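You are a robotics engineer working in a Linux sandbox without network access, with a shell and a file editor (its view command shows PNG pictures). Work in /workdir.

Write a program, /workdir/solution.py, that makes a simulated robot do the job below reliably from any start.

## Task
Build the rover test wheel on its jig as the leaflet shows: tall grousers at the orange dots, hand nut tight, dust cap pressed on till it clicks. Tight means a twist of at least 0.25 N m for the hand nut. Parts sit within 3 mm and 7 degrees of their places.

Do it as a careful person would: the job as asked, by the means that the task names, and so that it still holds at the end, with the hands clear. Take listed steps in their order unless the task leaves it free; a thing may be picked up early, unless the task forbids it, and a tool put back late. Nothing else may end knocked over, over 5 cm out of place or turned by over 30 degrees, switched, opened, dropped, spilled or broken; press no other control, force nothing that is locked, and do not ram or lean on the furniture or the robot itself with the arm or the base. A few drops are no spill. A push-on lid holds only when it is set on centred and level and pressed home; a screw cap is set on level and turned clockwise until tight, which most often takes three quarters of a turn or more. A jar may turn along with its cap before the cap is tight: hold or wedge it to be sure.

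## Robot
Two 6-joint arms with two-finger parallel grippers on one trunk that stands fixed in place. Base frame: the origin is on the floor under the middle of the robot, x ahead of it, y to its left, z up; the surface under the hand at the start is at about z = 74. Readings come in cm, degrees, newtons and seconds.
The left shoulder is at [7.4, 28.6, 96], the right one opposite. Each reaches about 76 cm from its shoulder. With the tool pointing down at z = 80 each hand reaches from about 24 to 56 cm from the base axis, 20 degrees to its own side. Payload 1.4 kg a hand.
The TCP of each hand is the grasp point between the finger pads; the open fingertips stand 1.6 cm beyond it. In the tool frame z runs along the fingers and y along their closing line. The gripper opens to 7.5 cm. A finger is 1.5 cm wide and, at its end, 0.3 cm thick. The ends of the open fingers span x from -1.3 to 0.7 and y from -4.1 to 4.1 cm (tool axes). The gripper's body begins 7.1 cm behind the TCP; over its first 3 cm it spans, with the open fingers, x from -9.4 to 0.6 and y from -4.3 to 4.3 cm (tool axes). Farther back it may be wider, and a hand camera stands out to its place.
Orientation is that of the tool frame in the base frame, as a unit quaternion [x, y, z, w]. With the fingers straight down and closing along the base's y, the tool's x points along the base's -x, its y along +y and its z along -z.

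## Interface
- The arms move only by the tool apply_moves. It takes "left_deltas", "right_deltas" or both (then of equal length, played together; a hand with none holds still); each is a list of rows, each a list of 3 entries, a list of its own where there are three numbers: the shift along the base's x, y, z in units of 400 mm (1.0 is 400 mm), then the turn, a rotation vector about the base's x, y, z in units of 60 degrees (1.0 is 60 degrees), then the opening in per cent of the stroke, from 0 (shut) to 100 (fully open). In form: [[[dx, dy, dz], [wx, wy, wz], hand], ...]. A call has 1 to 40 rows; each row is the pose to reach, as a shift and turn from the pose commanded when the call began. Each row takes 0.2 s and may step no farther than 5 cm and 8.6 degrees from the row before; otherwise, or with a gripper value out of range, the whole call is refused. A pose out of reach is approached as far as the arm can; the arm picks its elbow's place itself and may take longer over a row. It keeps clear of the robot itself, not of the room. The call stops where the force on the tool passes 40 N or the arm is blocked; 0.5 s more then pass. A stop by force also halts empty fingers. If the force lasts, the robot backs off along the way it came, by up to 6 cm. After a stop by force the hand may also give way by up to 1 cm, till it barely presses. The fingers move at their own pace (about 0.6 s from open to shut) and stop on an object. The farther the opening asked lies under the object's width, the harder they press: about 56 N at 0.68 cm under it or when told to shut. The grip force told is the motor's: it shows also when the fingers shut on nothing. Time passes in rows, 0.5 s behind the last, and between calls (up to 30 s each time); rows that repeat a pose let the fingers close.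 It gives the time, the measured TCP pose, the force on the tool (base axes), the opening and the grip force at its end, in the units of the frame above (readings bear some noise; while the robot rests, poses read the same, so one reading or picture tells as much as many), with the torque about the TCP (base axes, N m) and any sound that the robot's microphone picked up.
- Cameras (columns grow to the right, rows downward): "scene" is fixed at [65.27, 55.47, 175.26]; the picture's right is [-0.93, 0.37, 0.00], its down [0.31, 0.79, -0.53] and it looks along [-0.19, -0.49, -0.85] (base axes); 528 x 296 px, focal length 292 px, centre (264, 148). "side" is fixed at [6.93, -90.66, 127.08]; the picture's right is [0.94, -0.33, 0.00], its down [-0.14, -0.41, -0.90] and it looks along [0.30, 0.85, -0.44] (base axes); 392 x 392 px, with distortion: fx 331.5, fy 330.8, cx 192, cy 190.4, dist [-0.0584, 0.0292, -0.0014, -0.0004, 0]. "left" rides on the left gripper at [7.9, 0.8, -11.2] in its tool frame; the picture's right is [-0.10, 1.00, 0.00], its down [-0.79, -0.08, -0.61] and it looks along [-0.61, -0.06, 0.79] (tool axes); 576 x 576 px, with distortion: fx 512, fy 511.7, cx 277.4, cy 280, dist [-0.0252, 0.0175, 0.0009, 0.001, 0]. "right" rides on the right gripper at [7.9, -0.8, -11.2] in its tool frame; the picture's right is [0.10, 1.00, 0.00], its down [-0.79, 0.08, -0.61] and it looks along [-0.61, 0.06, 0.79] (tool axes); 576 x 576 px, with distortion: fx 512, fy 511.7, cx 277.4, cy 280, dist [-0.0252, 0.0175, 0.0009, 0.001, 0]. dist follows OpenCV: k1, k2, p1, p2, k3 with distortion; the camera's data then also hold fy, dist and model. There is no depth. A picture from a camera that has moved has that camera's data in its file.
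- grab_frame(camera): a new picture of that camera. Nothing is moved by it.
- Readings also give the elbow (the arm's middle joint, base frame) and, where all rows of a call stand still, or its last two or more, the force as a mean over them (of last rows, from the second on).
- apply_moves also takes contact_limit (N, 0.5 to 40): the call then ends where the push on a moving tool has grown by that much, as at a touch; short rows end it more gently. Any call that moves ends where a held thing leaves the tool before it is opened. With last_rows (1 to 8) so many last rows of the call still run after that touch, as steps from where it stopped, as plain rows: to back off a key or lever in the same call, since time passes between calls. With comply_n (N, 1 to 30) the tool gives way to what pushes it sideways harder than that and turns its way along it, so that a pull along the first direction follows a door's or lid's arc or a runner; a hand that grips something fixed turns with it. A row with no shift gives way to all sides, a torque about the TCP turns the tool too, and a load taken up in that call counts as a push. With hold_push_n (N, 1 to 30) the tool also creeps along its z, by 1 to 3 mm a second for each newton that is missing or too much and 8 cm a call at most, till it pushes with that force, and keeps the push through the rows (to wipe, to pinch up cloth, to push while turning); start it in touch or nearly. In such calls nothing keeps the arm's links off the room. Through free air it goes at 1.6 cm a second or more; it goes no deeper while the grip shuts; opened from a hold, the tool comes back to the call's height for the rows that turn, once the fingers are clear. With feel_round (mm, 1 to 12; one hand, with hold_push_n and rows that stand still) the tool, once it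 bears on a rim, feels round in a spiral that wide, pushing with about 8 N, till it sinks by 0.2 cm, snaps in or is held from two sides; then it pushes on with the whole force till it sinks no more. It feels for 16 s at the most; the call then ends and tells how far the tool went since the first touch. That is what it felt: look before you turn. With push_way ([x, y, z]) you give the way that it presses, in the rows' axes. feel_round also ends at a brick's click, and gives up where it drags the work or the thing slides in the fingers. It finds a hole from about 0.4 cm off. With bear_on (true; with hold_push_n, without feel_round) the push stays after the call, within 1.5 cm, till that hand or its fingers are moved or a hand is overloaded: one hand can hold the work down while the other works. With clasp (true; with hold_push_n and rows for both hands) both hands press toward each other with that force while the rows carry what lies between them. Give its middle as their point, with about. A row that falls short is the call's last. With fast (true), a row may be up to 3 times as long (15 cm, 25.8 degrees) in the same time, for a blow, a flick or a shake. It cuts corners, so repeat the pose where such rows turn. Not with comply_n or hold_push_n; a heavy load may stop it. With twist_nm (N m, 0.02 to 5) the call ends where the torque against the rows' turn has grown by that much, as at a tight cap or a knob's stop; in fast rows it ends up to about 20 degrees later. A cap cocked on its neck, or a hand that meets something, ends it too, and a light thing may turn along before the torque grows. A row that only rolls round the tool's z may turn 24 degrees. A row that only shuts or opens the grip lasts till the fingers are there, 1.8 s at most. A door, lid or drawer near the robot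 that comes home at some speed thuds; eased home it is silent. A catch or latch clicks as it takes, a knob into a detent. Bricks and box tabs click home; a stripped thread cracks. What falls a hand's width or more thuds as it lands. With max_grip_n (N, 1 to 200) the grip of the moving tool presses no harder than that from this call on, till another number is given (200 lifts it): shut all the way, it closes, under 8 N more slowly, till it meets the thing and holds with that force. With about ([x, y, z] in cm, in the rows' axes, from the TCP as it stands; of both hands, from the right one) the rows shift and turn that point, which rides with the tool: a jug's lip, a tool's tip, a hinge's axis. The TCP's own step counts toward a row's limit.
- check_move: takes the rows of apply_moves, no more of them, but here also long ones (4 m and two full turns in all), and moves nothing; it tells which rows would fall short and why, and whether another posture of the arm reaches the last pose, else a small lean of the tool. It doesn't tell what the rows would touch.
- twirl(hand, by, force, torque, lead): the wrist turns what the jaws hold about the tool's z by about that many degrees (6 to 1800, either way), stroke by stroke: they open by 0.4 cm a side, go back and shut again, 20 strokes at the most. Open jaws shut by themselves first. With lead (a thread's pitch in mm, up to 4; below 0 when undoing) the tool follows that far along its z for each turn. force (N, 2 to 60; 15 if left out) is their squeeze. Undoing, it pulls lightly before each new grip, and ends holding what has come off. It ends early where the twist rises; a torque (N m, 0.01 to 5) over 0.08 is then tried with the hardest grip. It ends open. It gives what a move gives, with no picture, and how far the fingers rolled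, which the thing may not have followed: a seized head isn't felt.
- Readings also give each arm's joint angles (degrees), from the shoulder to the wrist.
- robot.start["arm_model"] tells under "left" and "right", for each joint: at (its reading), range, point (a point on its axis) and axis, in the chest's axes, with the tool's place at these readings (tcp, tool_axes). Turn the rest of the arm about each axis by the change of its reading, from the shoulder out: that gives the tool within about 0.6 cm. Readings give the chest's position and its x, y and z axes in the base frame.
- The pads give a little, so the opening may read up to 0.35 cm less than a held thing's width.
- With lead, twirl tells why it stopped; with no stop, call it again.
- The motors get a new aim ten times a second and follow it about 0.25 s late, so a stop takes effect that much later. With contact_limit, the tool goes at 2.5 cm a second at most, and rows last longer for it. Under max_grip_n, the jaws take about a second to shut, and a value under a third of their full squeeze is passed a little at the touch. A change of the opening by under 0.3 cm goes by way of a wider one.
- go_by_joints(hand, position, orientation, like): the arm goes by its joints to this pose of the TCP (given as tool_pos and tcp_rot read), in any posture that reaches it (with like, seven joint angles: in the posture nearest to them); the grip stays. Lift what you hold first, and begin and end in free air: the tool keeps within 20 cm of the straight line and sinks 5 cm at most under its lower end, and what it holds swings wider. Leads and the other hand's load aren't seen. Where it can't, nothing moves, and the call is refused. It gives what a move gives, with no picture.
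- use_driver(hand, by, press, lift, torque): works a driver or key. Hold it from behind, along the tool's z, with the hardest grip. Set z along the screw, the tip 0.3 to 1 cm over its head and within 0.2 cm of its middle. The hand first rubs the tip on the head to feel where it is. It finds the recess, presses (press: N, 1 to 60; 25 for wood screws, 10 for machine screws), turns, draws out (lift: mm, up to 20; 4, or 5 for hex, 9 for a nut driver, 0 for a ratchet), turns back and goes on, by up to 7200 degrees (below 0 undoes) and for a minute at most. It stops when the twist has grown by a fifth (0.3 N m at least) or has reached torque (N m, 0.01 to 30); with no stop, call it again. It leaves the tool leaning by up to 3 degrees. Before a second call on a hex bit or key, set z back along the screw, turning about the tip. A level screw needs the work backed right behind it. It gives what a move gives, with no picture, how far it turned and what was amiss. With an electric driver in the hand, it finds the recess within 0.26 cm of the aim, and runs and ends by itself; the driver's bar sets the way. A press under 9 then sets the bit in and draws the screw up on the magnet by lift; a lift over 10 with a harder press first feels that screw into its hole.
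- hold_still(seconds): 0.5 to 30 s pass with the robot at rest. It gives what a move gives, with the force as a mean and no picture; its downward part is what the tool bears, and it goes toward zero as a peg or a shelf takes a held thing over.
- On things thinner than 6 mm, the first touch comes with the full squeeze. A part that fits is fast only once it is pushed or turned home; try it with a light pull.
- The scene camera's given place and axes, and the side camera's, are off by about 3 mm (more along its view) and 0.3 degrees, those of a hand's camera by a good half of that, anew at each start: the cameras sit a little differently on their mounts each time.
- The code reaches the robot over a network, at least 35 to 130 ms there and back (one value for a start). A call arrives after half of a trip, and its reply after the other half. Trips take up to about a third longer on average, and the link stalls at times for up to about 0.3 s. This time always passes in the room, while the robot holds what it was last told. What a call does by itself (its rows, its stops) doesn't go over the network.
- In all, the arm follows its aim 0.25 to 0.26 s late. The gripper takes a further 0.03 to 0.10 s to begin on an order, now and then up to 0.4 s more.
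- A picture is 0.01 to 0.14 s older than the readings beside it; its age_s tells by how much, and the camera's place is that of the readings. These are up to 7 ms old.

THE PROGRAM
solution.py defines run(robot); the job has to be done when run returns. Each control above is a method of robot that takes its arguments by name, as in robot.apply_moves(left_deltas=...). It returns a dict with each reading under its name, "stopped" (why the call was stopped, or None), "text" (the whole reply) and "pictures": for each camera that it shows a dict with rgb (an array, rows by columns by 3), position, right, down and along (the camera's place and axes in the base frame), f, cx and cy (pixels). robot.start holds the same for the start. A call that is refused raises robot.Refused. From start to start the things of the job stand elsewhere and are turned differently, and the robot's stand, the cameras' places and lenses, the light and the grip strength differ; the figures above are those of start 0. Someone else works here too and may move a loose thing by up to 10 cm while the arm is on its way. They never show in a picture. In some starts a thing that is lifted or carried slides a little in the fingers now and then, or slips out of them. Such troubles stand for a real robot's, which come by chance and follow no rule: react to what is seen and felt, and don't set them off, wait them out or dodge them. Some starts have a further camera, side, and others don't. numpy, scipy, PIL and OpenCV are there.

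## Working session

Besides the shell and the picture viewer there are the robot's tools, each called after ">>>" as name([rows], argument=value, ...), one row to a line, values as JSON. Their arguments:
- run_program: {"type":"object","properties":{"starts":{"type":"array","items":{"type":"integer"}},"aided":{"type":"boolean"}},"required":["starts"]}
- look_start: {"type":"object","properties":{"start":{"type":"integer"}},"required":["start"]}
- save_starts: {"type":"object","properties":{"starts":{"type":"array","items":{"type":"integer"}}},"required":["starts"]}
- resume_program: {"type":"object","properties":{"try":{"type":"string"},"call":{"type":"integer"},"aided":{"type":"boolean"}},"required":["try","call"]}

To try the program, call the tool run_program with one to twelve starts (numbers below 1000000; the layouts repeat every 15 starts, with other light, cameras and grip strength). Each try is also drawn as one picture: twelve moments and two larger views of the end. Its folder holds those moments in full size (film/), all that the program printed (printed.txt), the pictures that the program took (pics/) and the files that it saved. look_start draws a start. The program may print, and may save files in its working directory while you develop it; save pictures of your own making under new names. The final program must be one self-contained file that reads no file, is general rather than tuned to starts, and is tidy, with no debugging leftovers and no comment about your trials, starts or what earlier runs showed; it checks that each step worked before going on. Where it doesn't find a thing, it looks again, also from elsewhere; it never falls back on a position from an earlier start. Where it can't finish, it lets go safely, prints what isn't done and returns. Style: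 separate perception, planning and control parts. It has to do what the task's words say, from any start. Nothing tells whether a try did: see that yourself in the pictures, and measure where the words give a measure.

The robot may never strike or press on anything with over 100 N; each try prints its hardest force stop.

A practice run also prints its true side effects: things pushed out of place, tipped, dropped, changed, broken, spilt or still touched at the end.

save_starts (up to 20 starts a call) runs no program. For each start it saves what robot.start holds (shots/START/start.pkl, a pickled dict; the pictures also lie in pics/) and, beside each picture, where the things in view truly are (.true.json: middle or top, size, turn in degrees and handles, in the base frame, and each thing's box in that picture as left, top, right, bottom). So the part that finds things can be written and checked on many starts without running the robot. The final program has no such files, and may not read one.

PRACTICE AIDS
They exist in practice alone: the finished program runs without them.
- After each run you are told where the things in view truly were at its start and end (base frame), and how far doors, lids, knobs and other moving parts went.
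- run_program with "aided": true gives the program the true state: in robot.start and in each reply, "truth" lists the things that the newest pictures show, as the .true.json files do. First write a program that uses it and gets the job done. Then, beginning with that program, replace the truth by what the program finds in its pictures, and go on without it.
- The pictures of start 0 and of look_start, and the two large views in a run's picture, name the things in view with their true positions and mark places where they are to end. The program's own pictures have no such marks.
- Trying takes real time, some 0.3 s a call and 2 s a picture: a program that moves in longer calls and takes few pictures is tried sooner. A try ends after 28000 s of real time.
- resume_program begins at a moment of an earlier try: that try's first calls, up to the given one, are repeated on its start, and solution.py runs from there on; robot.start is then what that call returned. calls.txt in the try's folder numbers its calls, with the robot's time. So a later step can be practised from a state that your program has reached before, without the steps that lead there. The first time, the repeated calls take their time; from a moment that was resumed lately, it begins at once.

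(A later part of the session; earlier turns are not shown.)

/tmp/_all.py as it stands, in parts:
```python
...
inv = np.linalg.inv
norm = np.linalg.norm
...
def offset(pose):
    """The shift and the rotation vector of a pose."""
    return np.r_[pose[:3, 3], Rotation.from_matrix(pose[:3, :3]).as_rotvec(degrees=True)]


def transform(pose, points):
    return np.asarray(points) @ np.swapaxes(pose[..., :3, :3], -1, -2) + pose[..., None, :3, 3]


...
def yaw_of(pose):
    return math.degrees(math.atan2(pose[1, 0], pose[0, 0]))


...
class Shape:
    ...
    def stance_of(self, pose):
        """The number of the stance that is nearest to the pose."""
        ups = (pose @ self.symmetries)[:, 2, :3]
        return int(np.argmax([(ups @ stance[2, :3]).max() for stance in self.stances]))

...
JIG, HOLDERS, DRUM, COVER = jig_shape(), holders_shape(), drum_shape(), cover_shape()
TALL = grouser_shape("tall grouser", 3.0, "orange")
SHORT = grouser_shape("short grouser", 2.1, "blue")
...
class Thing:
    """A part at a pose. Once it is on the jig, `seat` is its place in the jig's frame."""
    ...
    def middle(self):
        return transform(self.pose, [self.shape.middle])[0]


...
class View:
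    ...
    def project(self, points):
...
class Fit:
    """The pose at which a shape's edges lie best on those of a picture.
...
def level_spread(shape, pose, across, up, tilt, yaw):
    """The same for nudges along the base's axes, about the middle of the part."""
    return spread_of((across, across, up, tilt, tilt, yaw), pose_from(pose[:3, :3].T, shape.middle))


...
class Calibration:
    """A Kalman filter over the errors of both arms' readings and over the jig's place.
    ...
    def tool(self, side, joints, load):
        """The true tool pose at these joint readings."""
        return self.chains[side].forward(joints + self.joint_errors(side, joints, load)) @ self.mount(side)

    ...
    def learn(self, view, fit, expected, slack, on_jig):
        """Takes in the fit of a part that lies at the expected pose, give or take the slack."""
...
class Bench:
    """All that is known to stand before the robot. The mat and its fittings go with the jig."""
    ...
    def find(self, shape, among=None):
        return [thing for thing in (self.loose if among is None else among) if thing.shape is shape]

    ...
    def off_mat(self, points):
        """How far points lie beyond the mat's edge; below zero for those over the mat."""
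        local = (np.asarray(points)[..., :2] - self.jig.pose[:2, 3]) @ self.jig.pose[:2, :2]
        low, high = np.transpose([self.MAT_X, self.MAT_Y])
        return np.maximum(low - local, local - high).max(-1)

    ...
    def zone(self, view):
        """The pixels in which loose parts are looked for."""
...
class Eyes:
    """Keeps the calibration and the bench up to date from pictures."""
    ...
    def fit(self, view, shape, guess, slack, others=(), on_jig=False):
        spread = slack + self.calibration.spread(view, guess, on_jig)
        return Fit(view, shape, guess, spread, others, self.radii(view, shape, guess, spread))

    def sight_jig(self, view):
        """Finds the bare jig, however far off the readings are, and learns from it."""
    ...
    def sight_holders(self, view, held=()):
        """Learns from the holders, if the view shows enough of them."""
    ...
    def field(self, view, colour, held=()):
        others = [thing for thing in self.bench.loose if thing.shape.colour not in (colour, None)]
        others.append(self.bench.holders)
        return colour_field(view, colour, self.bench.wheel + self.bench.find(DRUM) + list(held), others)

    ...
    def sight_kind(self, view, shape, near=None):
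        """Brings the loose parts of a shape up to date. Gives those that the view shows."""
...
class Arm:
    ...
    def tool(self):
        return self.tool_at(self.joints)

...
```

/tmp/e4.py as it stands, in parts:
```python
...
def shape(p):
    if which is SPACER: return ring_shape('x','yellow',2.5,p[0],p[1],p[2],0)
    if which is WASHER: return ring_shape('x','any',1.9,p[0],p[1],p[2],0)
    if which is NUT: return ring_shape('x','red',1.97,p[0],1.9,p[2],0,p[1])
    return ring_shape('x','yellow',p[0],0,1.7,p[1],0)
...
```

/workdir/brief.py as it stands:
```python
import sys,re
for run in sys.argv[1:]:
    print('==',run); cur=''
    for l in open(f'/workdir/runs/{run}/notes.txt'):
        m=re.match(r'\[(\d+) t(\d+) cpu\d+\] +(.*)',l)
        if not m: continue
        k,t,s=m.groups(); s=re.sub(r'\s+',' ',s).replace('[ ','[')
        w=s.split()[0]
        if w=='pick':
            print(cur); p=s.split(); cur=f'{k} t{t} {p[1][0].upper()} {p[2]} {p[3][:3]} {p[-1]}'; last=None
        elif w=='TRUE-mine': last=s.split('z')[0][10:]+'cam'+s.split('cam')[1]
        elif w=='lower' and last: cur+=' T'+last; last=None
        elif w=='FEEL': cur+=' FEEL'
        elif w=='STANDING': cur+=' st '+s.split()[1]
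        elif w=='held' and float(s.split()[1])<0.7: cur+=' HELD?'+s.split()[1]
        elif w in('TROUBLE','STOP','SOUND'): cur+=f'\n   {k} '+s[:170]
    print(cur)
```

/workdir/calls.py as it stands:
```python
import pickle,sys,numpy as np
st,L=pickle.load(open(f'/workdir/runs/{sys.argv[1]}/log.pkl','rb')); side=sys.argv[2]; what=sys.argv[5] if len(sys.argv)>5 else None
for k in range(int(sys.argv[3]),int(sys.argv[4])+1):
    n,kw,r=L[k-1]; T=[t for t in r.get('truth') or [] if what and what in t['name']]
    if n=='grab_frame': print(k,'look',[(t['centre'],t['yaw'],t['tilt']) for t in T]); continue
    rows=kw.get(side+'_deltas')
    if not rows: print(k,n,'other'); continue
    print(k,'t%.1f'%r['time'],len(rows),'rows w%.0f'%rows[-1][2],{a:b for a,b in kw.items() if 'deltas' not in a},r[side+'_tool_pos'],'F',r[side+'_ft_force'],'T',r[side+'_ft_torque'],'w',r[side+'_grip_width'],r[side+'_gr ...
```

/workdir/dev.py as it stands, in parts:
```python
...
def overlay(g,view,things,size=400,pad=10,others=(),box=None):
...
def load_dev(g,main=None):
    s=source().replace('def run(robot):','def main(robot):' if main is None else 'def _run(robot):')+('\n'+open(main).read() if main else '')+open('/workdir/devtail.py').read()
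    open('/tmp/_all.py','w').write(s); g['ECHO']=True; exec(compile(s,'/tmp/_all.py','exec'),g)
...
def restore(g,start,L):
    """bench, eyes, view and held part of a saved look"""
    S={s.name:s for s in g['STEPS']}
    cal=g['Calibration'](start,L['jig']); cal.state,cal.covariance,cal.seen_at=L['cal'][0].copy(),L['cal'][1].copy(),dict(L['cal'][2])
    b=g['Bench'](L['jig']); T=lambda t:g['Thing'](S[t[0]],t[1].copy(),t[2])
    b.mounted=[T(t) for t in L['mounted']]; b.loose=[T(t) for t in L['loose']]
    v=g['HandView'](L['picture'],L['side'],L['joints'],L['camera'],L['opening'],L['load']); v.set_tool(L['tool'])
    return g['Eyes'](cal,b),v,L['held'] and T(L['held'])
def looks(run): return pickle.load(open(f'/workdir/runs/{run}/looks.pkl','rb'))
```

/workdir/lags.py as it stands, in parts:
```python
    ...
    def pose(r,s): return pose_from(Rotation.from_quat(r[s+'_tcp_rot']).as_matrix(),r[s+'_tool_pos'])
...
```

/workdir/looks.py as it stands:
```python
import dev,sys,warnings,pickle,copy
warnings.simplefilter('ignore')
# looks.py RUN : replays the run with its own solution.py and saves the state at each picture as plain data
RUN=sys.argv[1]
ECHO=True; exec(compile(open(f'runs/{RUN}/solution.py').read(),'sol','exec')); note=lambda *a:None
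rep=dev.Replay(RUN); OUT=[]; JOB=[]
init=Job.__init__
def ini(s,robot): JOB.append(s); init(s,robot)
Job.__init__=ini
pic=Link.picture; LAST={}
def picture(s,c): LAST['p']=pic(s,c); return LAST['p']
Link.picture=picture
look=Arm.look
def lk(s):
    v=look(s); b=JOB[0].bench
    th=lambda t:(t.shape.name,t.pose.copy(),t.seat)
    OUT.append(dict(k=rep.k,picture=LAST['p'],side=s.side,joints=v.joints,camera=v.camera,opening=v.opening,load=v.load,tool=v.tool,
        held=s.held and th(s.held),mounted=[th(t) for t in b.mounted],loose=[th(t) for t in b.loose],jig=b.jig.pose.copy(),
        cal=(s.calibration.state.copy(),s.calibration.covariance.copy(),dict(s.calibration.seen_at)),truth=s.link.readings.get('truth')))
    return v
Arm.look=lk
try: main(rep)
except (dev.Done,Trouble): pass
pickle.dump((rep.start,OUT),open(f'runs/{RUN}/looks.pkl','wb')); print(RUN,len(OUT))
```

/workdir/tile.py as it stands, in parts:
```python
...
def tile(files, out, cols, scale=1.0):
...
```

View /workdir/v/a.png

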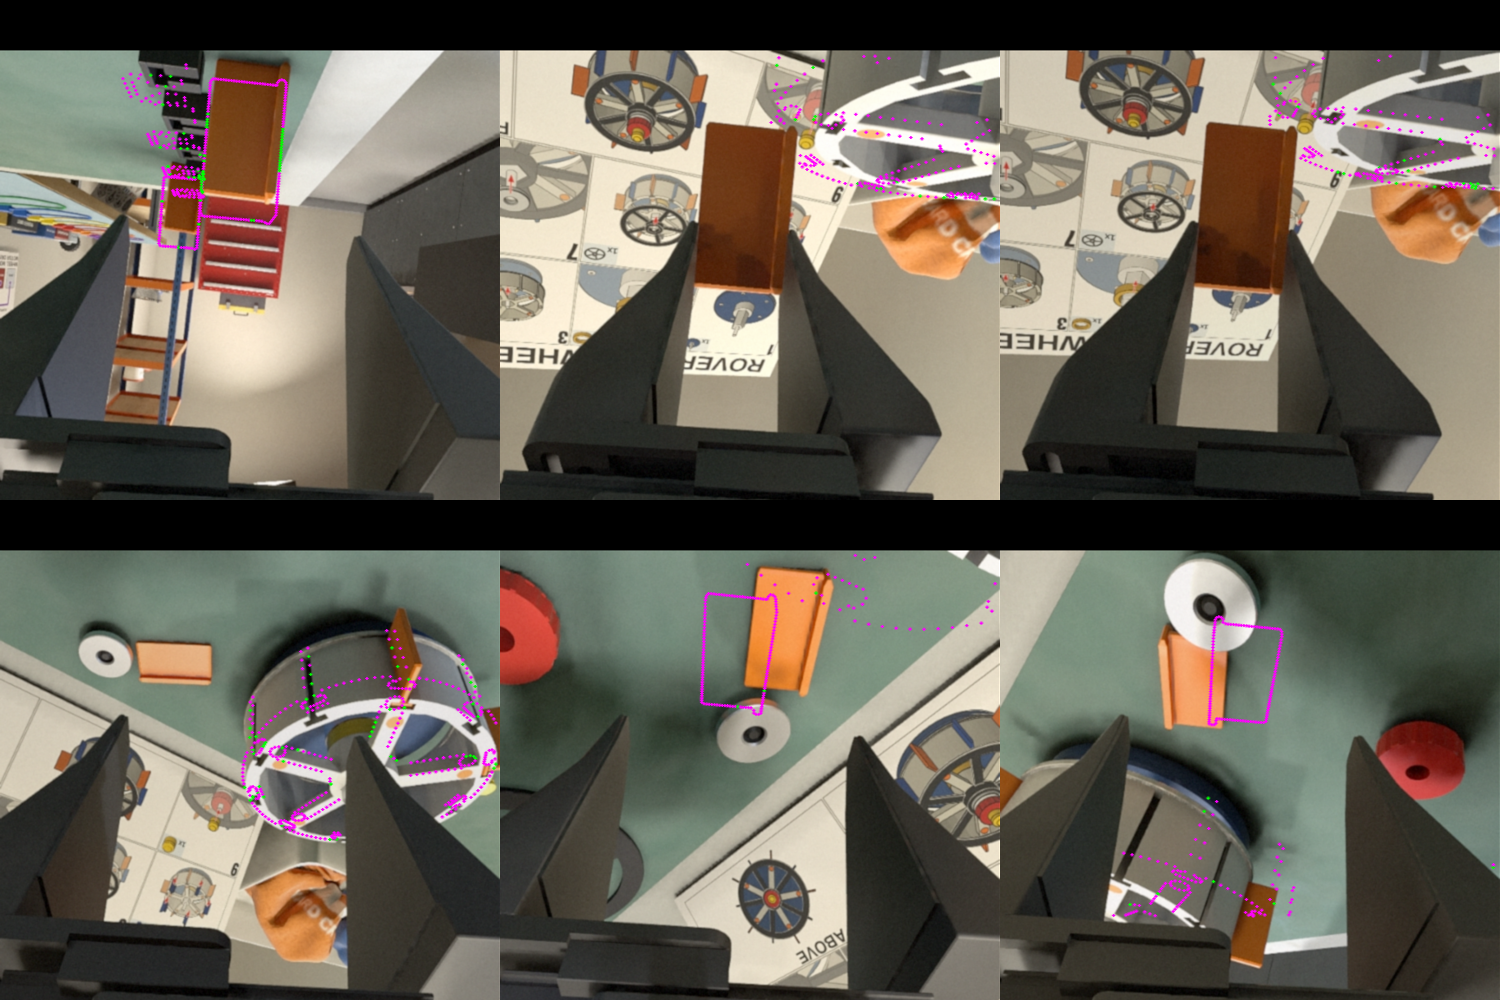

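```bash
cd /workdir && cat > jigfits.py <<'E'
import dev,pickle,warnings,time,tile,sys; warnings.simplefilter('ignore')
dev.load_dev(globals())
FITS=[]; learn=Calibration.learn
def lrn(s,view,fit,*a): FITS.append(fit); learn(s,view,fit,*a)
Calibration.learn=lrn
for run in sys.argv[1:]:
    st,LL=dev.looks(run); out=[]
    for L in LL[:4]+LL[8:12]:
        e,v,h=dev.restore(globals(),st,L); FITS.clear(); ok=e.sight_jig(v)
        out.append('%d%s:%s'%(L['k'],L['side'][0],'%.2f/%.2f'%(FITS[0].support,FITS[0].seen) if ok else 'NO'))
    print(run,*out)
E
ls runs/*/looks.pkl; python jigfits.py 015_start3 015_start5 015_start7 015_start9 014_start0 014_start1 014_start2 014_start4
```

```text
runs/011_start0/looks.pkl
runs/011_start2/looks.pkl
runs/011_start4/looks.pkl
runs/011_start6/looks.pkl
runs/014_start0/looks.pkl
runs/014_start1/looks.pkl
runs/014_start2/looks.pkl
runs/014_start4/looks.pkl
runs/015_start3/looks.pkl
runs/015_start5/looks.pkl
runs/015_start7/looks.pkl
runs/015_start9/looks.pkl
015_start3 3r:0.96/0.94 5r:0.99/0.93 7r:0.90/0.88 9r:0.93/1.00 20l:0.97/0.93 22l:0.98/1.00 24l:1.00/1.00 26l:0.97/1.00
015_start5 3r:0.98/0.80 5r:0.99/1.00 7r:0.99/1.00 9r:0.96/1.00 20l:0.97/0.84 22l:0.99/1.00 24l:0.96/0.86 26l:0.99/0.89
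015_start7 3r:0.64/0.74 5r:0.96/1.00 7r:NO 9r:NO 20l:0.95/0.81 22l:0.95/0.98 24l:0.98/0.99 26l:0.96/1.00
015_start9 3r:0.98/0.84 5r:0.97/1.00 7r:0.97/1.00 9r:0.96/1.00 20l:0.60/0.81 22l:NO 24l:0.64/0.89 26l:NO
014_start0 3r:0.98/0.85 5r:0.97/1.00 7r:0.96/0.92 9r:0.98/1.00 20l:0.99/0.88 22l:0.99/0.93 24l:0.99/0.94 26l:0.98/1.00
014_start1 3r:0.96/0.83 5r:0.99/0.99 7r:0.99/1.00 9r:0.96/1.00 20l:0.97/0.89 22l:0.98/0.82 24l:0.98/0.94 26l:0.97/0.88
014_start2 3r:0.99/0.88 5r:0.99/1.00 7r:0.98/0.94 9r:0.99/0.96 20l:0.96/0.86 22l:0.99/1.00 24l:0.97/1.00 26l:1.00/0.96
014_start4 3r:0.99/0.85 5r:0.97/0.94 7r:0.95/0.90 9r:0.97/1.00 20l:0.97/0.85 22l:0.99/1.00 24l:0.99/1.00 26l:0.99/1.00
```

```bash
cd /workdir && (python looks.py 015_start1 & python looks.py 015_start8; wait) && cat > wheelfits.py <<'E'
import dev,pickle,warnings,time,tile,sys; warnings.simplefilter('ignore')
dev.load_dev(globals()); note=lambda *a:None
for run in sys.argv[1:]:
    st,LL=dev.looks(run); out=[]
    for L in LL[16:]:
        e,v,h=dev.restore(globals(),st,L); H=[Thing(h.shape,v.tool@h.pose)] if h else []
        thing=[t for t in e.bench.wheel if t.shape in e.PLAY][-1]
        slack=level_spread(thing.shape,thing.pose,*e.PLAY[thing.shape])
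        f=e.fit(v,thing.shape,thing.pose,slack,[o for o in e.bench.things if o is not thing]+H,True)
        if f.seen>0.1 and norm((v.tool-e.bench.jig.pose)[:2,3])<16: out.append('%d%s%s:%.0f/%.0f/%d'%(L['k'],thing.shape.name.split()[-1][0],'*' if h else '',100*f.support,100*f.seen,f.count))
    print(run,*out)
E
python wheelfits.py 015_start1 015_start8 015_start5 014_start2
```

```text
The wheel is built: the hand nut bore 0.46 N m and the dust cap clicked.
015_start1 105
The wheel is built: the hand nut bore 0.58 N m and the dust cap clicked.
015_start8 124
015_start1 42j*:90/18/36 48j:24/33/18 50j:92/64/134 65d:90/72/330 73d*:98/34/169 79d:96/32/157 87d*:94/55/266 92d:97/63/314 100d*:92/32/153 102d*:92/32/153 108d:89/32/146 124d*:90/32/147 126d*:91/31/146 132d:91/32/150 140d*:82/18/69 142d*:84/18/73 151d:83/16/62 159d*:95/32/157 161d*:95/34/164 167d:95/34/167 175d*:98/35/172 180d:97/36/180 188d*:96/59/292 190d*:96/56/280 200d:97/60/301 208d*:82/28/117 210d*:90/28/130 216d:90/30/141 237d*:94/24/116 239d*:86/29/128 245d:85/32/140 271d*:100/19/95 278c:91/52/141 286c*:87/60/155 288c*:89/58/152 294c:92/45/123 303c*:92/44/120 305c*:90/43/115 311c:77/36/82 313c:91/38/102 386c:98/30/88 392c*:80/20/44 394c*:74/42/93 402c*:90/43/117 404c*:96/42/121 414c:95/44/127
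015_start8 40j*:85/26/46 42j*:81/24/44 48j:90/30/60 51j:88/69/137 69d:95/69/333 78d*:95/34/165 80d*:94/33/159 89d:93/35/169 98d*:95/34/165 100d*:92/34/160 106d:94/35/168 114d*:95/33/161 116d*:95/34/165 124d:94/36/176 143d*:94/31/147 145d*:89/33/148 150d:93/40/186 152d:99/62/323 202d*:78/18/66 207d:81/17/66 216d*:95/35/171 218d*:96/34/166 227d:97/32/162 235d*:96/36/179 237d*:93/36/173 243d:99/34/172 251d*:94/54/265 253d*:96/60/298 259d:95/58/287 261d:99/62/315 269d*:97/43/213 271d*:98/41/200 277d:96/39/187 279d:90/32/150 302d:100/11/56 308d*:87/33/147 310d*:89/36/166 315d:96/37/182 324d*:84/24/103 326d*:87/26/113 333c:88/69/183 341c*:84/61/154 343c*:83/60/151 348c:83/56/141 364c*:86/49/128 366c*:88/50/133 374c*:88/50/132 376c*:87/50/130 382c:82/53/131 384c:84/53/134 452c:90/49/134 461c*:91/47/130 463c*:87/50/131 473c:86/52/135
015_start5 60j*:82/20/36 66j:94/30/63 69j:93/67/141 85d:92/65/302 93d*:93/32/151 95d*:95/32/157 105d*:92/31/148 107d*:92/32/151 113d:94/31/149 121d*:96/61/302 123d*:94/63/308 128d:93/68/327 130d:100/64/334 139d*:96/33/162 144d:92/35/166 153d*:93/31/150 158d:89/33/151
014_start2 42j*:80/13/24 44j*:77/12/20 50j:78/18/32 53j:96/63/136 69d:94/67/322 76d*:96/19/98 78d*:97/34/168 80d*:97/34/167 85d:92/37/178 93d*:98/32/164 95d*:95/32/158 102d:99/29/146 111d*:92/32/151 113d*:90/32/148 119d:90/34/160 127d*:89/32/145 129d*:91/31/143 135d:90/33/154 144d*:86/17/70 146d*:91/16/71 151d:94/11/50 153d:79/33/131 155d:91/47/221 163d*:94/35/169 165d*:95/37/181 172d:95/36/176 180d*:94/66/321 182d*:95/67/330 189d:94/65/318 191d:99/63/320 199d*:97/34/170 201d*:90/34/159 207d:95/33/162 210d:94/13/64 214d*:91/29/135 216d*:93/35/167 218d*:93/36/172 224d:97/36/179 232d*:90/25/114 234d*:85/27/117 239d:94/29/138 248d*:92/25/115 255c:87/57/149 263c*:85/56/145 265c*:91/56/153 270c:91/50/136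 278c*:89/47/125 280c*:89/46/124 288c:88/35/91 352c:93/36/98 370c*:93/40/111 387c*:70/15/28 394c*:58/14/21 405c*:80/18/37 412c*:71/55/87 414c*:55/58/70 416c*:61/59/80 418c*:57/59/75 420c*:32/65/46 422c*:36/63/50 424c*:51/57/65 426c*:51/50/58
```

```bash
cd /workdir && python brief.py 015_start9 015_start1 015_start8 | cut -c1-230; python calls.py 015_start3 left 50 60 drum | cut -c1-200
```

```text
== 015_start9

54 t169 L hub spa seat HELD?0.67 T[-0.86 0.02 -0.29] cam [0.94 -0.05 -0.34] FEEL FEEL T[-0.88 -0.14 -0.27] cam [0.94 -0.05 -0.34] FEEL FEEL T[-0.85 -0.18 -0.28] cam [0.93 -0.05 -0.35] FEEL FEEL
   81 TROUBLE the hub spacer does not go in
90 t252 L hub spa seat T[-1.07 0.06 -0.27] cam [0.93 -0.06 -0.36] FEEL FEEL T[-1.06 0.11 -0.27] cam [0.93 -0.06 -0.35] FEEL FEEL T[-1.01 0.12 -0.19] cam [0.93 -0.06 -0.36] FEEL FEEL
   119 TROUBLE the hub spacer does not go in
128 t335 L hub spa seat T[-0.56 -0.33 -0.53] cam [0.93 -0.06 -0.36] FEEL FEEL T[-0.63 -0.29 -0.46] cam [0.93 -0.06 -0.35] FEEL FEEL T[-0.6 -0.28 -0.46] cam [0.93 -0.07 -0.35] FEEL FEEL
   155 TROUBLE the hub spacer does not go in
164 t418 L hub spa seat T[-0.56 0.06 -0.36] cam [0.83 -0.05 -0.56] FEEL FEEL T[-0.58 0.02 -0.34] cam [0.82 -0.05 -0.57] FEEL FEEL T[-0.53 0.1 -0.33] cam [0.83 -0.04 -0.56] FEEL FEEL
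   193 TROUBLE the hub spacer does not go in
202 t504 L hub spa seat HELD?0.43 HELD?0.41 HELD?0.41 T[0.22 -0.09 -0.17] cam [0.8 -0.05 -0.59] st 0.26
220 t534 L wheel dru seat T[0.44 -0.04 -0.2 ] cam [-0.85 0.04 -0.52] FEEL FEEL T[0.46 -0.02 0.01] cam [-0.87 0.04 -0.49] FEEL FEEL T[0.41 -0.03 -0.01] cam [-0.88 0.04 -0.47] FEEL FEEL
   260 TROUBLE the wheel drum does not go in
269 t639 L wheel dru seat T[0.85 -0.6 -0.14] cam [-0.91 0.04 -0.41] FEEL FEEL T[0.86 -0.6 -0.14] cam [-0.91 0.04 -0.41] FEEL FEEL T[0.78 -0.6 -0.13] cam [-0.91 0.04 -0.41] FEEL FEEL
   304 TROUBLE the wheel drum does not go in
313 t734 L wheel dru seat T[1.1 0.02 0.05] cam [-0.96 0.04 -0.27] FEEL FEEL T[1.13 -0. 0.08] cam [-0.96 0.03 -0.26] FEEL FEEL T[1.13 0.04 0.08] cam [-0.96 0.03 -0.26] FEEL FEEL
   343 TROUBLE the wheel drum does not go in
352 t830 L wheel dru seat HELD?0.65 HELD?0.64 T[1.08 -0.95 0.09] cam [-0.99 0.03 -0.16] FEEL FEEL HELD?0.64 HELD?0.64 T[1.1 -0.99 0.13] cam [-0.99 0.04 -0.16] FEEL FEEL HELD?0.64 HELD?0.64 T[1.06 -1.01 0.13] cam [-0.99 0.04 -0.16]
   387 TROUBLE the wheel drum does not go in HELD?0.66
396 t933 L wheel dru seat
   401 STOP stopped in row 9 (left hand): the held thing left the tool; the commanded pose is now the measured one []
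   401 TROUBLE the left arm was stopped: stopped in row 9 (left hand): the held thing left the tool; the commanded pose is now the measured one
407 t954 L wheel dru seat T[-1.06 0.64 -0.28] cam [0.66 -0.07 -0.75] FEEL FEEL T[-1.01 0.66 -0.32] cam [0.67 -0.07 -0.74] FEEL FEEL T[-1.09 0.58 -0.35] cam [0.67 -0.06 -0.74] FEEL FEEL
   440 TROUBLE the wheel drum does not go in
449 t1053 L wheel dru seat HELD?0.10
   454 STOP stopped in row 1 (left hand): the held thing left the tool; the commanded pose is now the measured one []
   454 TROUBLE the left arm was stopped: stopped in row 1 (left hand): the held thing left the tool; the commanded pose is now the measured one
460 t1072 L wheel dru seat
   466 TROUBLE a pose is out of the left arm's reach
475 t1107 L wheel dru seat T[1.39 -0.34 -0.45] cam [-0.01 -0.06 -1. ] FEEL FEEL T[1.37 -0.32 -0.48] cam [-0. -0.06 -1. ] FEEL FEEL T[1.42 -0.39 -0.54] cam [-0.02 -0.05 -1. ] FEEL FEEL
   511 TROUBLE the wheel drum does not go in
== 015_start1

36 t97 L hub spa seat T[-0.06 0.2 -0.02] cam [0.93 -0.05 -0.37] st 0.04
52 t125 L wheel dru seat T[-0.03 -0.16 -0.06] cam [-0.85 0.04 -0.53] st -0.00
67 t150 L tall gro seat T[-0.02 -0.02 -0.01] cam [0.04 0.68 -0.73] FEEL st -0.07
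81 t180 L tall gro seat T[-0.01 0.02 0.03] cam [-0.62 0.04 -0.79] st 0.00
94 t206 L tall gro seat T[0.03 0.11 0.08] cam [-0.05 -0.77 -0.64] st 0.07
110 t235 L tall gro seat
   110 TROUBLE the tall grouser has moved
114 t242 L tall gro seat
   114 TROUBLE the tall grouser has moved
118 t250 L tall gro seat T[-0.05 0.06 -0.07] cam [0.03 0.98 -0.19] st 0.06
134 t278 L tall gro seat T[-0.06 0.11 0.04] cam [0.92 -0.03 -0.39] st -0.08
153 t314 L short gro seat T[-0.04 -0.04 -0.08] cam [0.05 0.82 -0.56] st 0.02
169 t344 L short gro seat T[-0.01 0.05 0.1 ] cam [-0.05 -0.67 -0.74] st 0.07
182 t369 L short gro seat T[0.2 0.03 0.25] cam [-0.65 0.03 -0.76] FEEL st 0.35
202 t411 L short gro seat T[0.08 0.18 0.06] cam [-0.06 -0.99 -0.15] st 0.08
219 t444 R short gro stage
231 t470 R short gro seat T[-0.03 -0.11 0.03] cam [-0.06 0.97 -0.22] st -0.12
   247 TROUBLE the wheel cover is not where it was
   253 TROUBLE the wheel cover is not where it was
   259 TROUBLE the wheel cover is not where it was
265 t533 R wheel cov seat T[0.05 -0.06 -0.06] cam [0.74 0.62 -0.26] st 0.01
280 t561 R washer [63 seat T[-0.07 0.07 -0.02] cam [0.98 0.06 -0.21] st 0.08
297 t595 L hand nut seat T[-0.1 0.06 -0.02] cam [0.97 -0.04 -0.24] FEEL st 0.12
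   340 STOP stopped in row 19 (left hand): the torque grew by the amount asked; the commanded pose is now the measured one []
   367 STOP stopped in row 19 (left hand): the torque grew by the amount asked; the commanded pose is now the measured one [] st 0.08
388 t850 L dust cap seat T[0.22 0.17 -0.24] cam [0.92 -0.05 -0.39] FEEL FEEL T[0.24 0.05 -0.2 ] cam [0.93 -0.04 -0.37] FEEL
   410 SOUND ['heard: snap'] st 0.27
== 015_start8

36 t100 L hub spa seat T[-0.13 -0.02 0.02] cam [0.94 -0.05 -0.34] st 0.06
54 t137 L wheel dru seat T[-0.01 0.03 0.1 ] cam [-0.86 0.05 -0.52] st 0.00
72 t171 R tall gro seat T[0.05 -0.09 0.03] cam [-0.06 0.76 -0.64] st 0.03
92 t211 L tall gro seat T[0.03 -0.02 -0.02] cam [0.05 0.78 -0.62] st 0.07
108 t237 L tall gro seat T[-0.01 0.02 0.01] cam [-0.04 -0.71 -0.71] st -0.08
126 t270 L tall gro seat
   127 STOP None ["left hand out of reach, approached as far as the arm can: row 9 (row 9: the arm would meet the robot's body; short by 0.4 cm and 0.0 degrees)"]
   127 TROUBLE the left arm was stopped: out of reach
   131 TROUBLE the tall grouser is not where it was
137 t290 L tall gro seat HELD?0.66 T[-0.14 0.05 -0.08] cam [-0.04 -0.1 -0.99] st 0.05
155 t326 R tall gro stage
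   155 TROUBLE the tall grouser has moved
   160 TROUBLE the tall grouser is not where it was
171 t369 R tall gro stage HELD?0.56
184 t400 L tall gro stage
196 t426 L tall gro seat T[-0.12 -0.09 0.06] cam [0.91 -0.05 -0.41] st 0.00
210 t453 R short gro seat T[-0.06 0.19 0.06] cam [0.06 -0.68 -0.73] st 0.09
229 t486 R short gro seat T[-0.06 0.04 -0.02] cam [0.03 -0.77 -0.64] st 0.02
245 t512 R short gro seat T[0.31 0.02 0.21] cam [-0.68 -0.05 -0.74] st 0.08
263 t542 R short gro seat T[0.14 0.01 0.23] cam [-0.36 -0.07 -0.93] st -0.00
   281 TROUBLE the short grouser is not where it was
289 t591 R short gro stage
302 t617 L short gro seat T[-0.07 0.11 0.09] cam [-0.05 -0.85 -0.53] st -0.04
318 t646 R wheel cov seat HELD?0.69 T[0.05 0.01 0.07] cam [0.43 0.69 -0.58] st -0.00
335 t674 R washer [52 seat T[-0.05 0.11 -0.02] cam [0.83 0.06 -0.56] st 0.07
350 t697 R hand nut seat
   352 TROUBLE the fingers missed the hand nut
358 t712 R hand nut seat T[0.03 0.09 -0.01] cam [0.82 0.07 -0.56] FEEL FEEL T[0.1 0.04 -0.04] cam [0.82 0.06 -0.56] st 0.16
   420 STOP stopped in row 3 (right hand): the torque grew by the amount asked; the commanded pose is now the measured one [] st 0.10
455 t976 L dust cap seat T[0.03 -0. -0.15] cam [0.82 -0.05 -0.57]
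   469 SOUND ['heard: snap'] st 0.30
50 apply_moves other
51 t134.8 14 rows w100 {} [34.94, 38.91, 87.97] F [0.2, -0.1, 0.7] T [-0.04, 0.0, 0.0] w 7.5 0.1 
52 look [([42.0, 36.3, 78.0], 2.0, 0)]
53 t138.4 12 rows w39 {} [37.17, 38.06, 81.26] F [0.8, -0.1, 1.3] T [-0.03, 0.01, -0.01] w 2.88 0.1 
54 t139.4 1 rows w0 {'max_grip_n': 200} [37.18, 38.08, 81.22] F [-1.0, -1.3, 0.9] T [0.01, 0.02, 0.02] w 0.0 41.8 
55 t140.4 1 rows w39 {} [37.15, 38.09, 81.17] F [-0.5, -1.0, 0.4] T [0.04, 0.0, 0.03] w 2.9 0.1 
56 t141.6 3 rows w39 {} [37.08, 38.09, 85.17] F [-0.4, -0.3, -4.1] T [0.03, -0.08, 0.02] w 2.9 0.0 
57 t145.1 14 rows w100 {} [32.33, 37.16, 97.24] F [0.3, -0.3, 0.7] T [-0.01, -0.01, 0.03] w 7.48 0.1 
58 look [([44.3, 29.3, 78.0], 0.0, 0)]
59 t149.5 14 rows w100 {} [37.45, 31.83, 88.12] F [0.2, 0.0, 1.4] T [-0.03, 0.0, 0.01] w 7.48 0.1 
60 look [([44.3, 29.3, 78.0], 0.0, 0)]
```

```bash
cd /workdir && cat > /tmp/a.py <<'E'
import dev,pickle,warnings,time,tile,sys; warnings.simplefilter('ignore')
dev.load_dev(globals()); ims=[]
for run,ks,sh in (('015_start1',(247,253,259),COVER),('015_start8',(131,160),TALL),('015_start8',(281,),SHORT)):
  st,LL=dev.looks(run)
  for L in LL:
    if L['k'] in ks:
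        e,v,h=dev.restore(globals(),st,L); before=[Thing(t.shape,t.pose.copy()) for t in e.bench.find(sh)]
        e.sight_holders(v)
        t=min(before,key=lambda t:norm(t.middle-v.tool[:3,3]))
        found=e.sight_kind(v,sh,t.middle)
        print(L['k'],L['side'],t.middle,[f.middle for f in found],[(x['centre']) for x in L['truth'] if x['name']==sh.name and norm(x['centre']-t.middle)<12])
        ims.append(dev.overlay(globals(),v,[t]+found,size=500,box=(288,230,288)))
tile.tile(ims,'v/a.png',3,1)
E
python /tmp/a.py
```

```text
[0 t0 cpu1]   holders 0.00 0.00 [0. 0. 0. 0. 0. 0.]
247 right [ 54.43 -32.35  75.58] [] [[53.3, -33.7, 75.8]]
[0 t0 cpu1]   holders 0.00 0.00 [ 0. -0.  0.  0.  0. -0.]
253 right [ 54.9  -32.09  75.79] [] [[53.3, -33.7, 75.8]]
[0 t0 cpu1]   holders 0.00 0.00 [0. 0. 0. 0. 0. 0.]
259 right [ 54.9  -32.04  75.79] [] [[53.3, -33.7, 75.8]]
[0 t0 cpu2]   holders 0.96 101.00 [-0.01 -0.02  0.    0.01 -0.01 -0.04]
131 left [23.5  26.13 76.74] [] [[22.7, 26.7, 76.8]]
[0 t0 cpu2]   holders 0.89 42.00 [ 0.02 -0.19  0.12 -0.29 -0.05 -0.03]
160 left [20.56  3.37 74.61] [] [[20.9, 3.8, 74.5]]
[0 t0 cpu3]   holders 0.92 114.00 [-0.02 -0.05  0.01  0.03 -0.02 -0.01]
281 right [ 21.25 -31.09  76.68] [] [[22.3, -30.5, 76.8]]
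```

View /workdir/v/a.png

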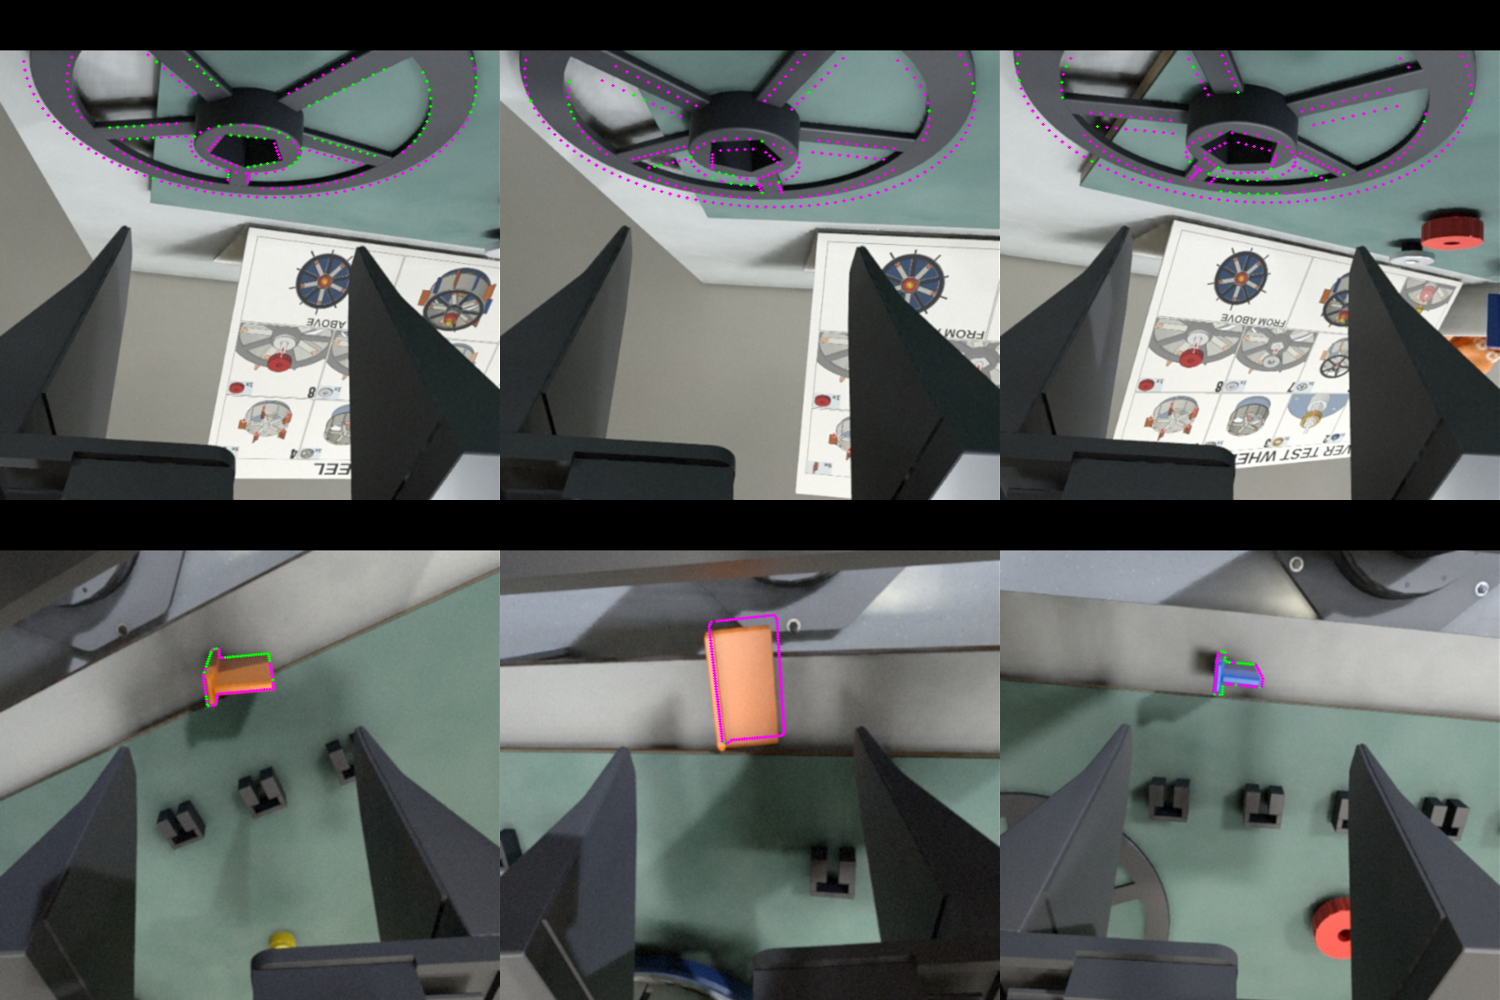

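```bash
cd /workdir && cat > /tmp/a.py <<'E'
import dev,pickle,warnings,time,tile,sys; warnings.simplefilter('ignore')
dev.load_dev(globals()); ims=[]
cr=Bench.can_rest
def can(s,t,f):
    r=cr(s,t,f); print('   rest',f,t.middle,t.shape.stance_of(t.pose),round(s.off_mat(transform(t.pose,t.shape.corners)).min(),2),round(s.off_mat(t.middle),2),r); return r
Bench.can_rest=can
ex=Eyes.explain
def e2(s,v,sh,f,b,o):
    r=ex(s,v,sh,f,b,o); print('  blob',b.sum(),r and r[0]); return r
Eyes.explain=e2
for run,ks,sh in (('015_start8',(131,160),TALL),('015_start8',(281,),SHORT)):
  st,LL=dev.looks(run)
  for L in LL:
    if L['k'] in ks:
        e,v,h=dev.restore(globals(),st,L); before=[Thing(t.shape,t.pose.copy()) for t in e.bench.find(sh)]
        e.sight_holders(v)
        t=min(before,key=lambda t:norm(t.middle-v.tool[:3,3])); print(L['k'],t.middle,e.bench.off_mat(t.middle),e.bench.jig.pose[:2,3], e.bench.zone(v)[tuple(v.project(t.middle[None])[0].astype(int)[::-1])])
        found=e.sight_kind(v,sh,t.middle)
E
python /tmp/a.py
```

```text
[0 t0 cpu1]   holders 0.96 101.00 [-0.01 -0.02  0.    0.01 -0.01 -0.04]
131 [23.5  26.13 76.74] 1.2829077808155276 [45.36 -3.08] True
  blob 3658 None
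[0 t0 cpu2]   holders 0.89 42.00 [ 0.02 -0.19  0.12 -0.29 -0.05 -0.03]
160 [20.56  3.37 74.61] 3.517640570050901 [45.37 -3.1 ] True
  blob 720 None
  blob 10937 None
  blob 209 None
[0 t0 cpu2]   holders 0.92 114.00 [-0.02 -0.05  0.01  0.03 -0.02 -0.01]
281 [ 21.25 -31.09  76.68] 1.667518457432184 [45.34 -3.12] True
  blob 1181 None
```

```bash
cd /workdir && cat >> /tmp/a.py <<'E'
print('----')
ag=agreement
def agreement(v,f,t):
    r=ag(v,f,t); print('    ',t.middle,t.shape.stance_of(t.pose),round(yaw_of(t.pose)),np.round(r,2),round(LAST[0].support,2),LAST[0].count); return r
LAST=[None]; fi=Fit.__init__
def f2(s,*a,**k): fi(s,*a,**k); LAST[0]=s
Fit.__init__=f2
for k,sh in ((281,SHORT),):
  L=[l for l in LL if l['k']==k][0]; e,v,h=dev.restore(globals(),st,L); e.sight_holders(v); e.sight_kind(v,sh,None)
  f=e.field(v,sh.colour); cv2.imwrite('v/a.png',np.hstack([v.image[:,:,::-1],np.dstack([127*(f+1)]*3)]).astype('uint8'))
E
python /tmp/a.py | sed -n '/----/,$p' | head -30
```

```text
----
[0 t0 cpu3]   holders 0.92 114.00 [-0.02 -0.05  0.01  0.03 -0.02 -0.01]
     [ 21.11 -31.14  77.76] 0 89 [0.66 0.19] 0.46 31.0
     [ 21.12 -31.17  77.75] 0 86 [0.66 0.19] 0.4 27.0
     [ 21.13 -31.15  77.77] 0 89 [0.65 0.21] 0.36 24.0
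     [ 21.12 -31.23  77.77] 0 -90 [0.55 0.33] 0.24 16.0
     [ 21.18 -30.98  77.79] 0 62 [0.57 0.33] 0.2 13.0
     [ 21.23 -31.17  76.78] 0 87 [0.71 0.15] 0.54 35.0
     [ 21.23 -31.17  76.79] 0 87 [0.71 0.15] 0.58 38.0
     [ 21.3  -31.17  76.77] 0 93 [0.69 0.17] 0.45 29.0
     [ 21.31 -31.2   76.78] 0 -76 [0.6  0.29] 0.25 16.0
     [ 21.29 -30.97  76.78] 0 56 [0.57 0.34] 0.24 15.0
  blob 1181 None
     [ 21.25 -31.09  76.68] 0 88 [0.7  0.16] 0.24 15.0
```

View /workdir/v/a.png

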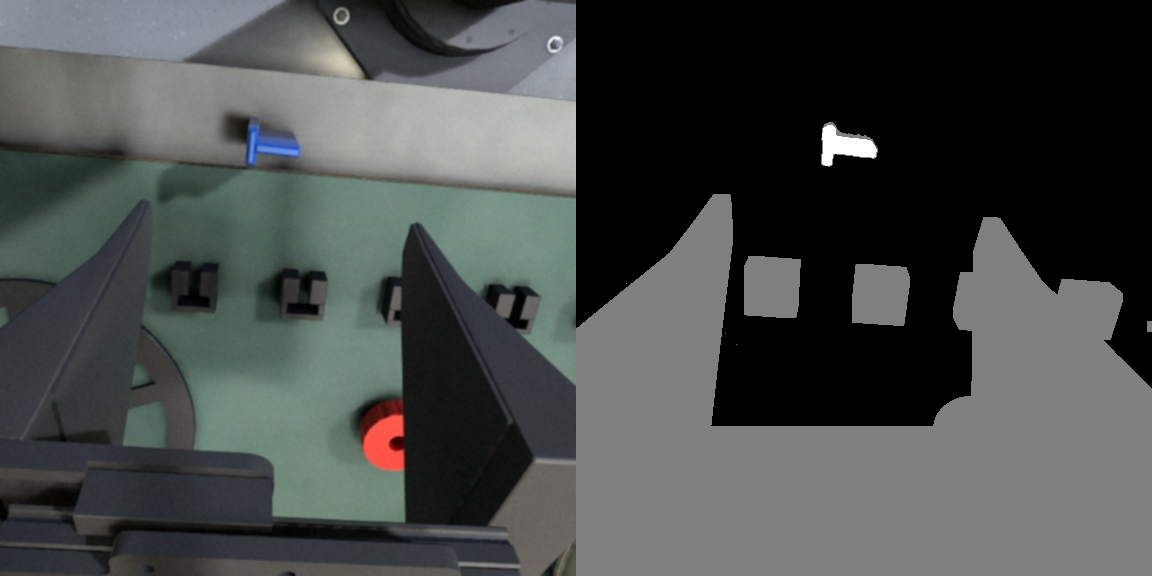

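```bash
cd /workdir && sed -i 's/for k,sh in ((281,SHORT),):/for k,sh in ((131,TALL),(160,TALL)):/' /tmp/a.py && python /tmp/a.py | sed -n '/----/,$p' | awk '/blob|holders/ || $(NF-1)>0.4' | head -40
```

```text
[0 t0 cpu2]   holders 0.96 101.00 [-0.01 -0.02  0.    0.01 -0.01 -0.04]
     [23.49 26.18 76.88] 0 67 [0.96 0.01] 0.57 51.0
     [23.49 26.17 76.86] 0 67 [0.96 0.01] 0.57 51.0
     [23.49 26.18 76.83] 0 67 [0.96 0.01] 0.49 44.0
  blob 3658 None
[0 t0 cpu3]   holders 0.89 42.00 [ 0.02 -0.19  0.12 -0.29 -0.05 -0.03]
  blob 720 None
     [20.95  3.08 74.57] 2 91 [1. 0.] 0.43 59.0
     [20.94  2.93 74.53] 2 -89 [0.99 0.  ] 0.41 56.0
  blob 10937 None
  blob 209 None
```

View /workdir/v/a.png

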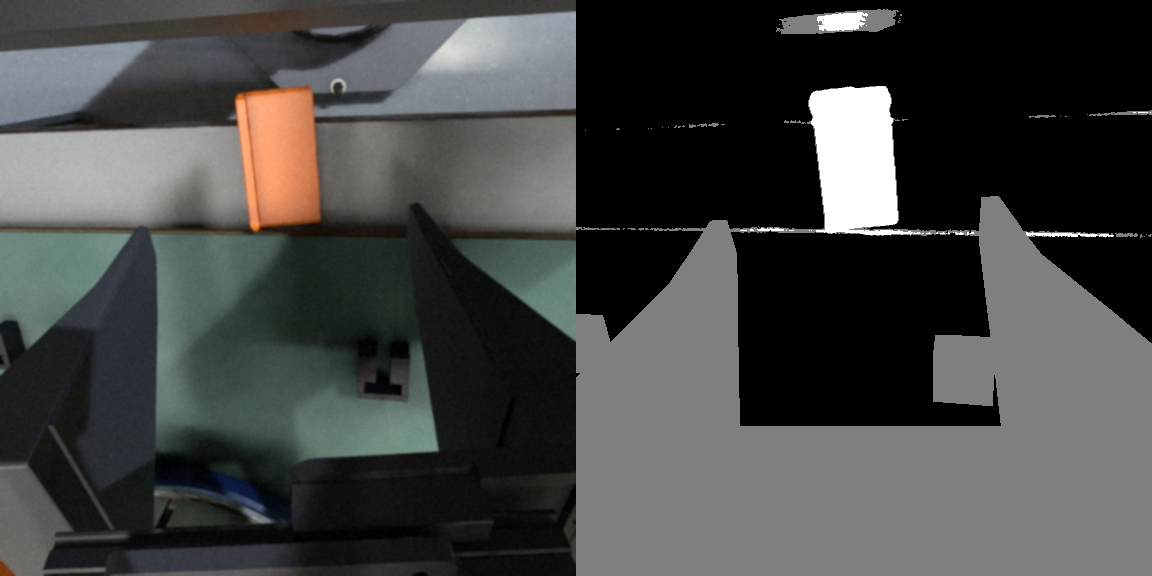

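```bash
cd /workdir && cat > /tmp/a.py <<'E'
import dev,pickle,warnings,time,tile,sys; warnings.simplefilter('ignore')
dev.load_dev(globals()); ims=[]
ALL=[]; fi=Fit.__init__
def f2(s,*a,**k): fi(s,*a,**k); ALL.append(s)
Fit.__init__=f2
st,LL=dev.looks('015_start8')
for k,sh,half in ((131,TALL,70),(160,TALL,100),(281,SHORT,50)):
  L=[l for l in LL if l['k']==k][0]; e,v,h=dev.restore(globals(),st,L); e.sight_holders(v); ALL.clear(); e.sight_kind(v,sh,None)
  f=max([f for f in ALL if f.count>25],key=lambda f:f.support); t=Thing(sh,f.pose); print(f.support,f.count,t.middle,offset(inv(f.guess)@f.pose), t.shape.stance_of(t.pose))
  ims.append(dev.overlay(globals(),v,[t],size=520,box=(*v.project(t.middle[None])[0],half)))
tile.tile(ims,'v/a.png',3,1)
E
python /tmp/a.py
```

```text
[0 t0 cpu1]   holders 0.96 101.00 [-0.01 -0.02  0.    0.01 -0.01 -0.04]
0.5730337078651685 51.0 [23.49 26.17 76.86] [ 0.02 -0.14  0.09  0.22  0.02  7.46] 0
[0 t0 cpu1]   holders 0.89 42.00 [ 0.02 -0.19  0.12 -0.29 -0.05 -0.03]
0.427536231884058 59.0 [20.95  3.08 74.57] [ 0.03  0.1  -0.06 -0.12  0.65 -0.11] 2
[0 t0 cpu2]   holders 0.92 114.00 [-0.02 -0.05  0.01  0.03 -0.02 -0.01]
0.5846153846153846 38.0 [ 21.23 -31.17  76.79] [-0.05 -0.09  0.01  0.05  0.07 11.87] 0
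```

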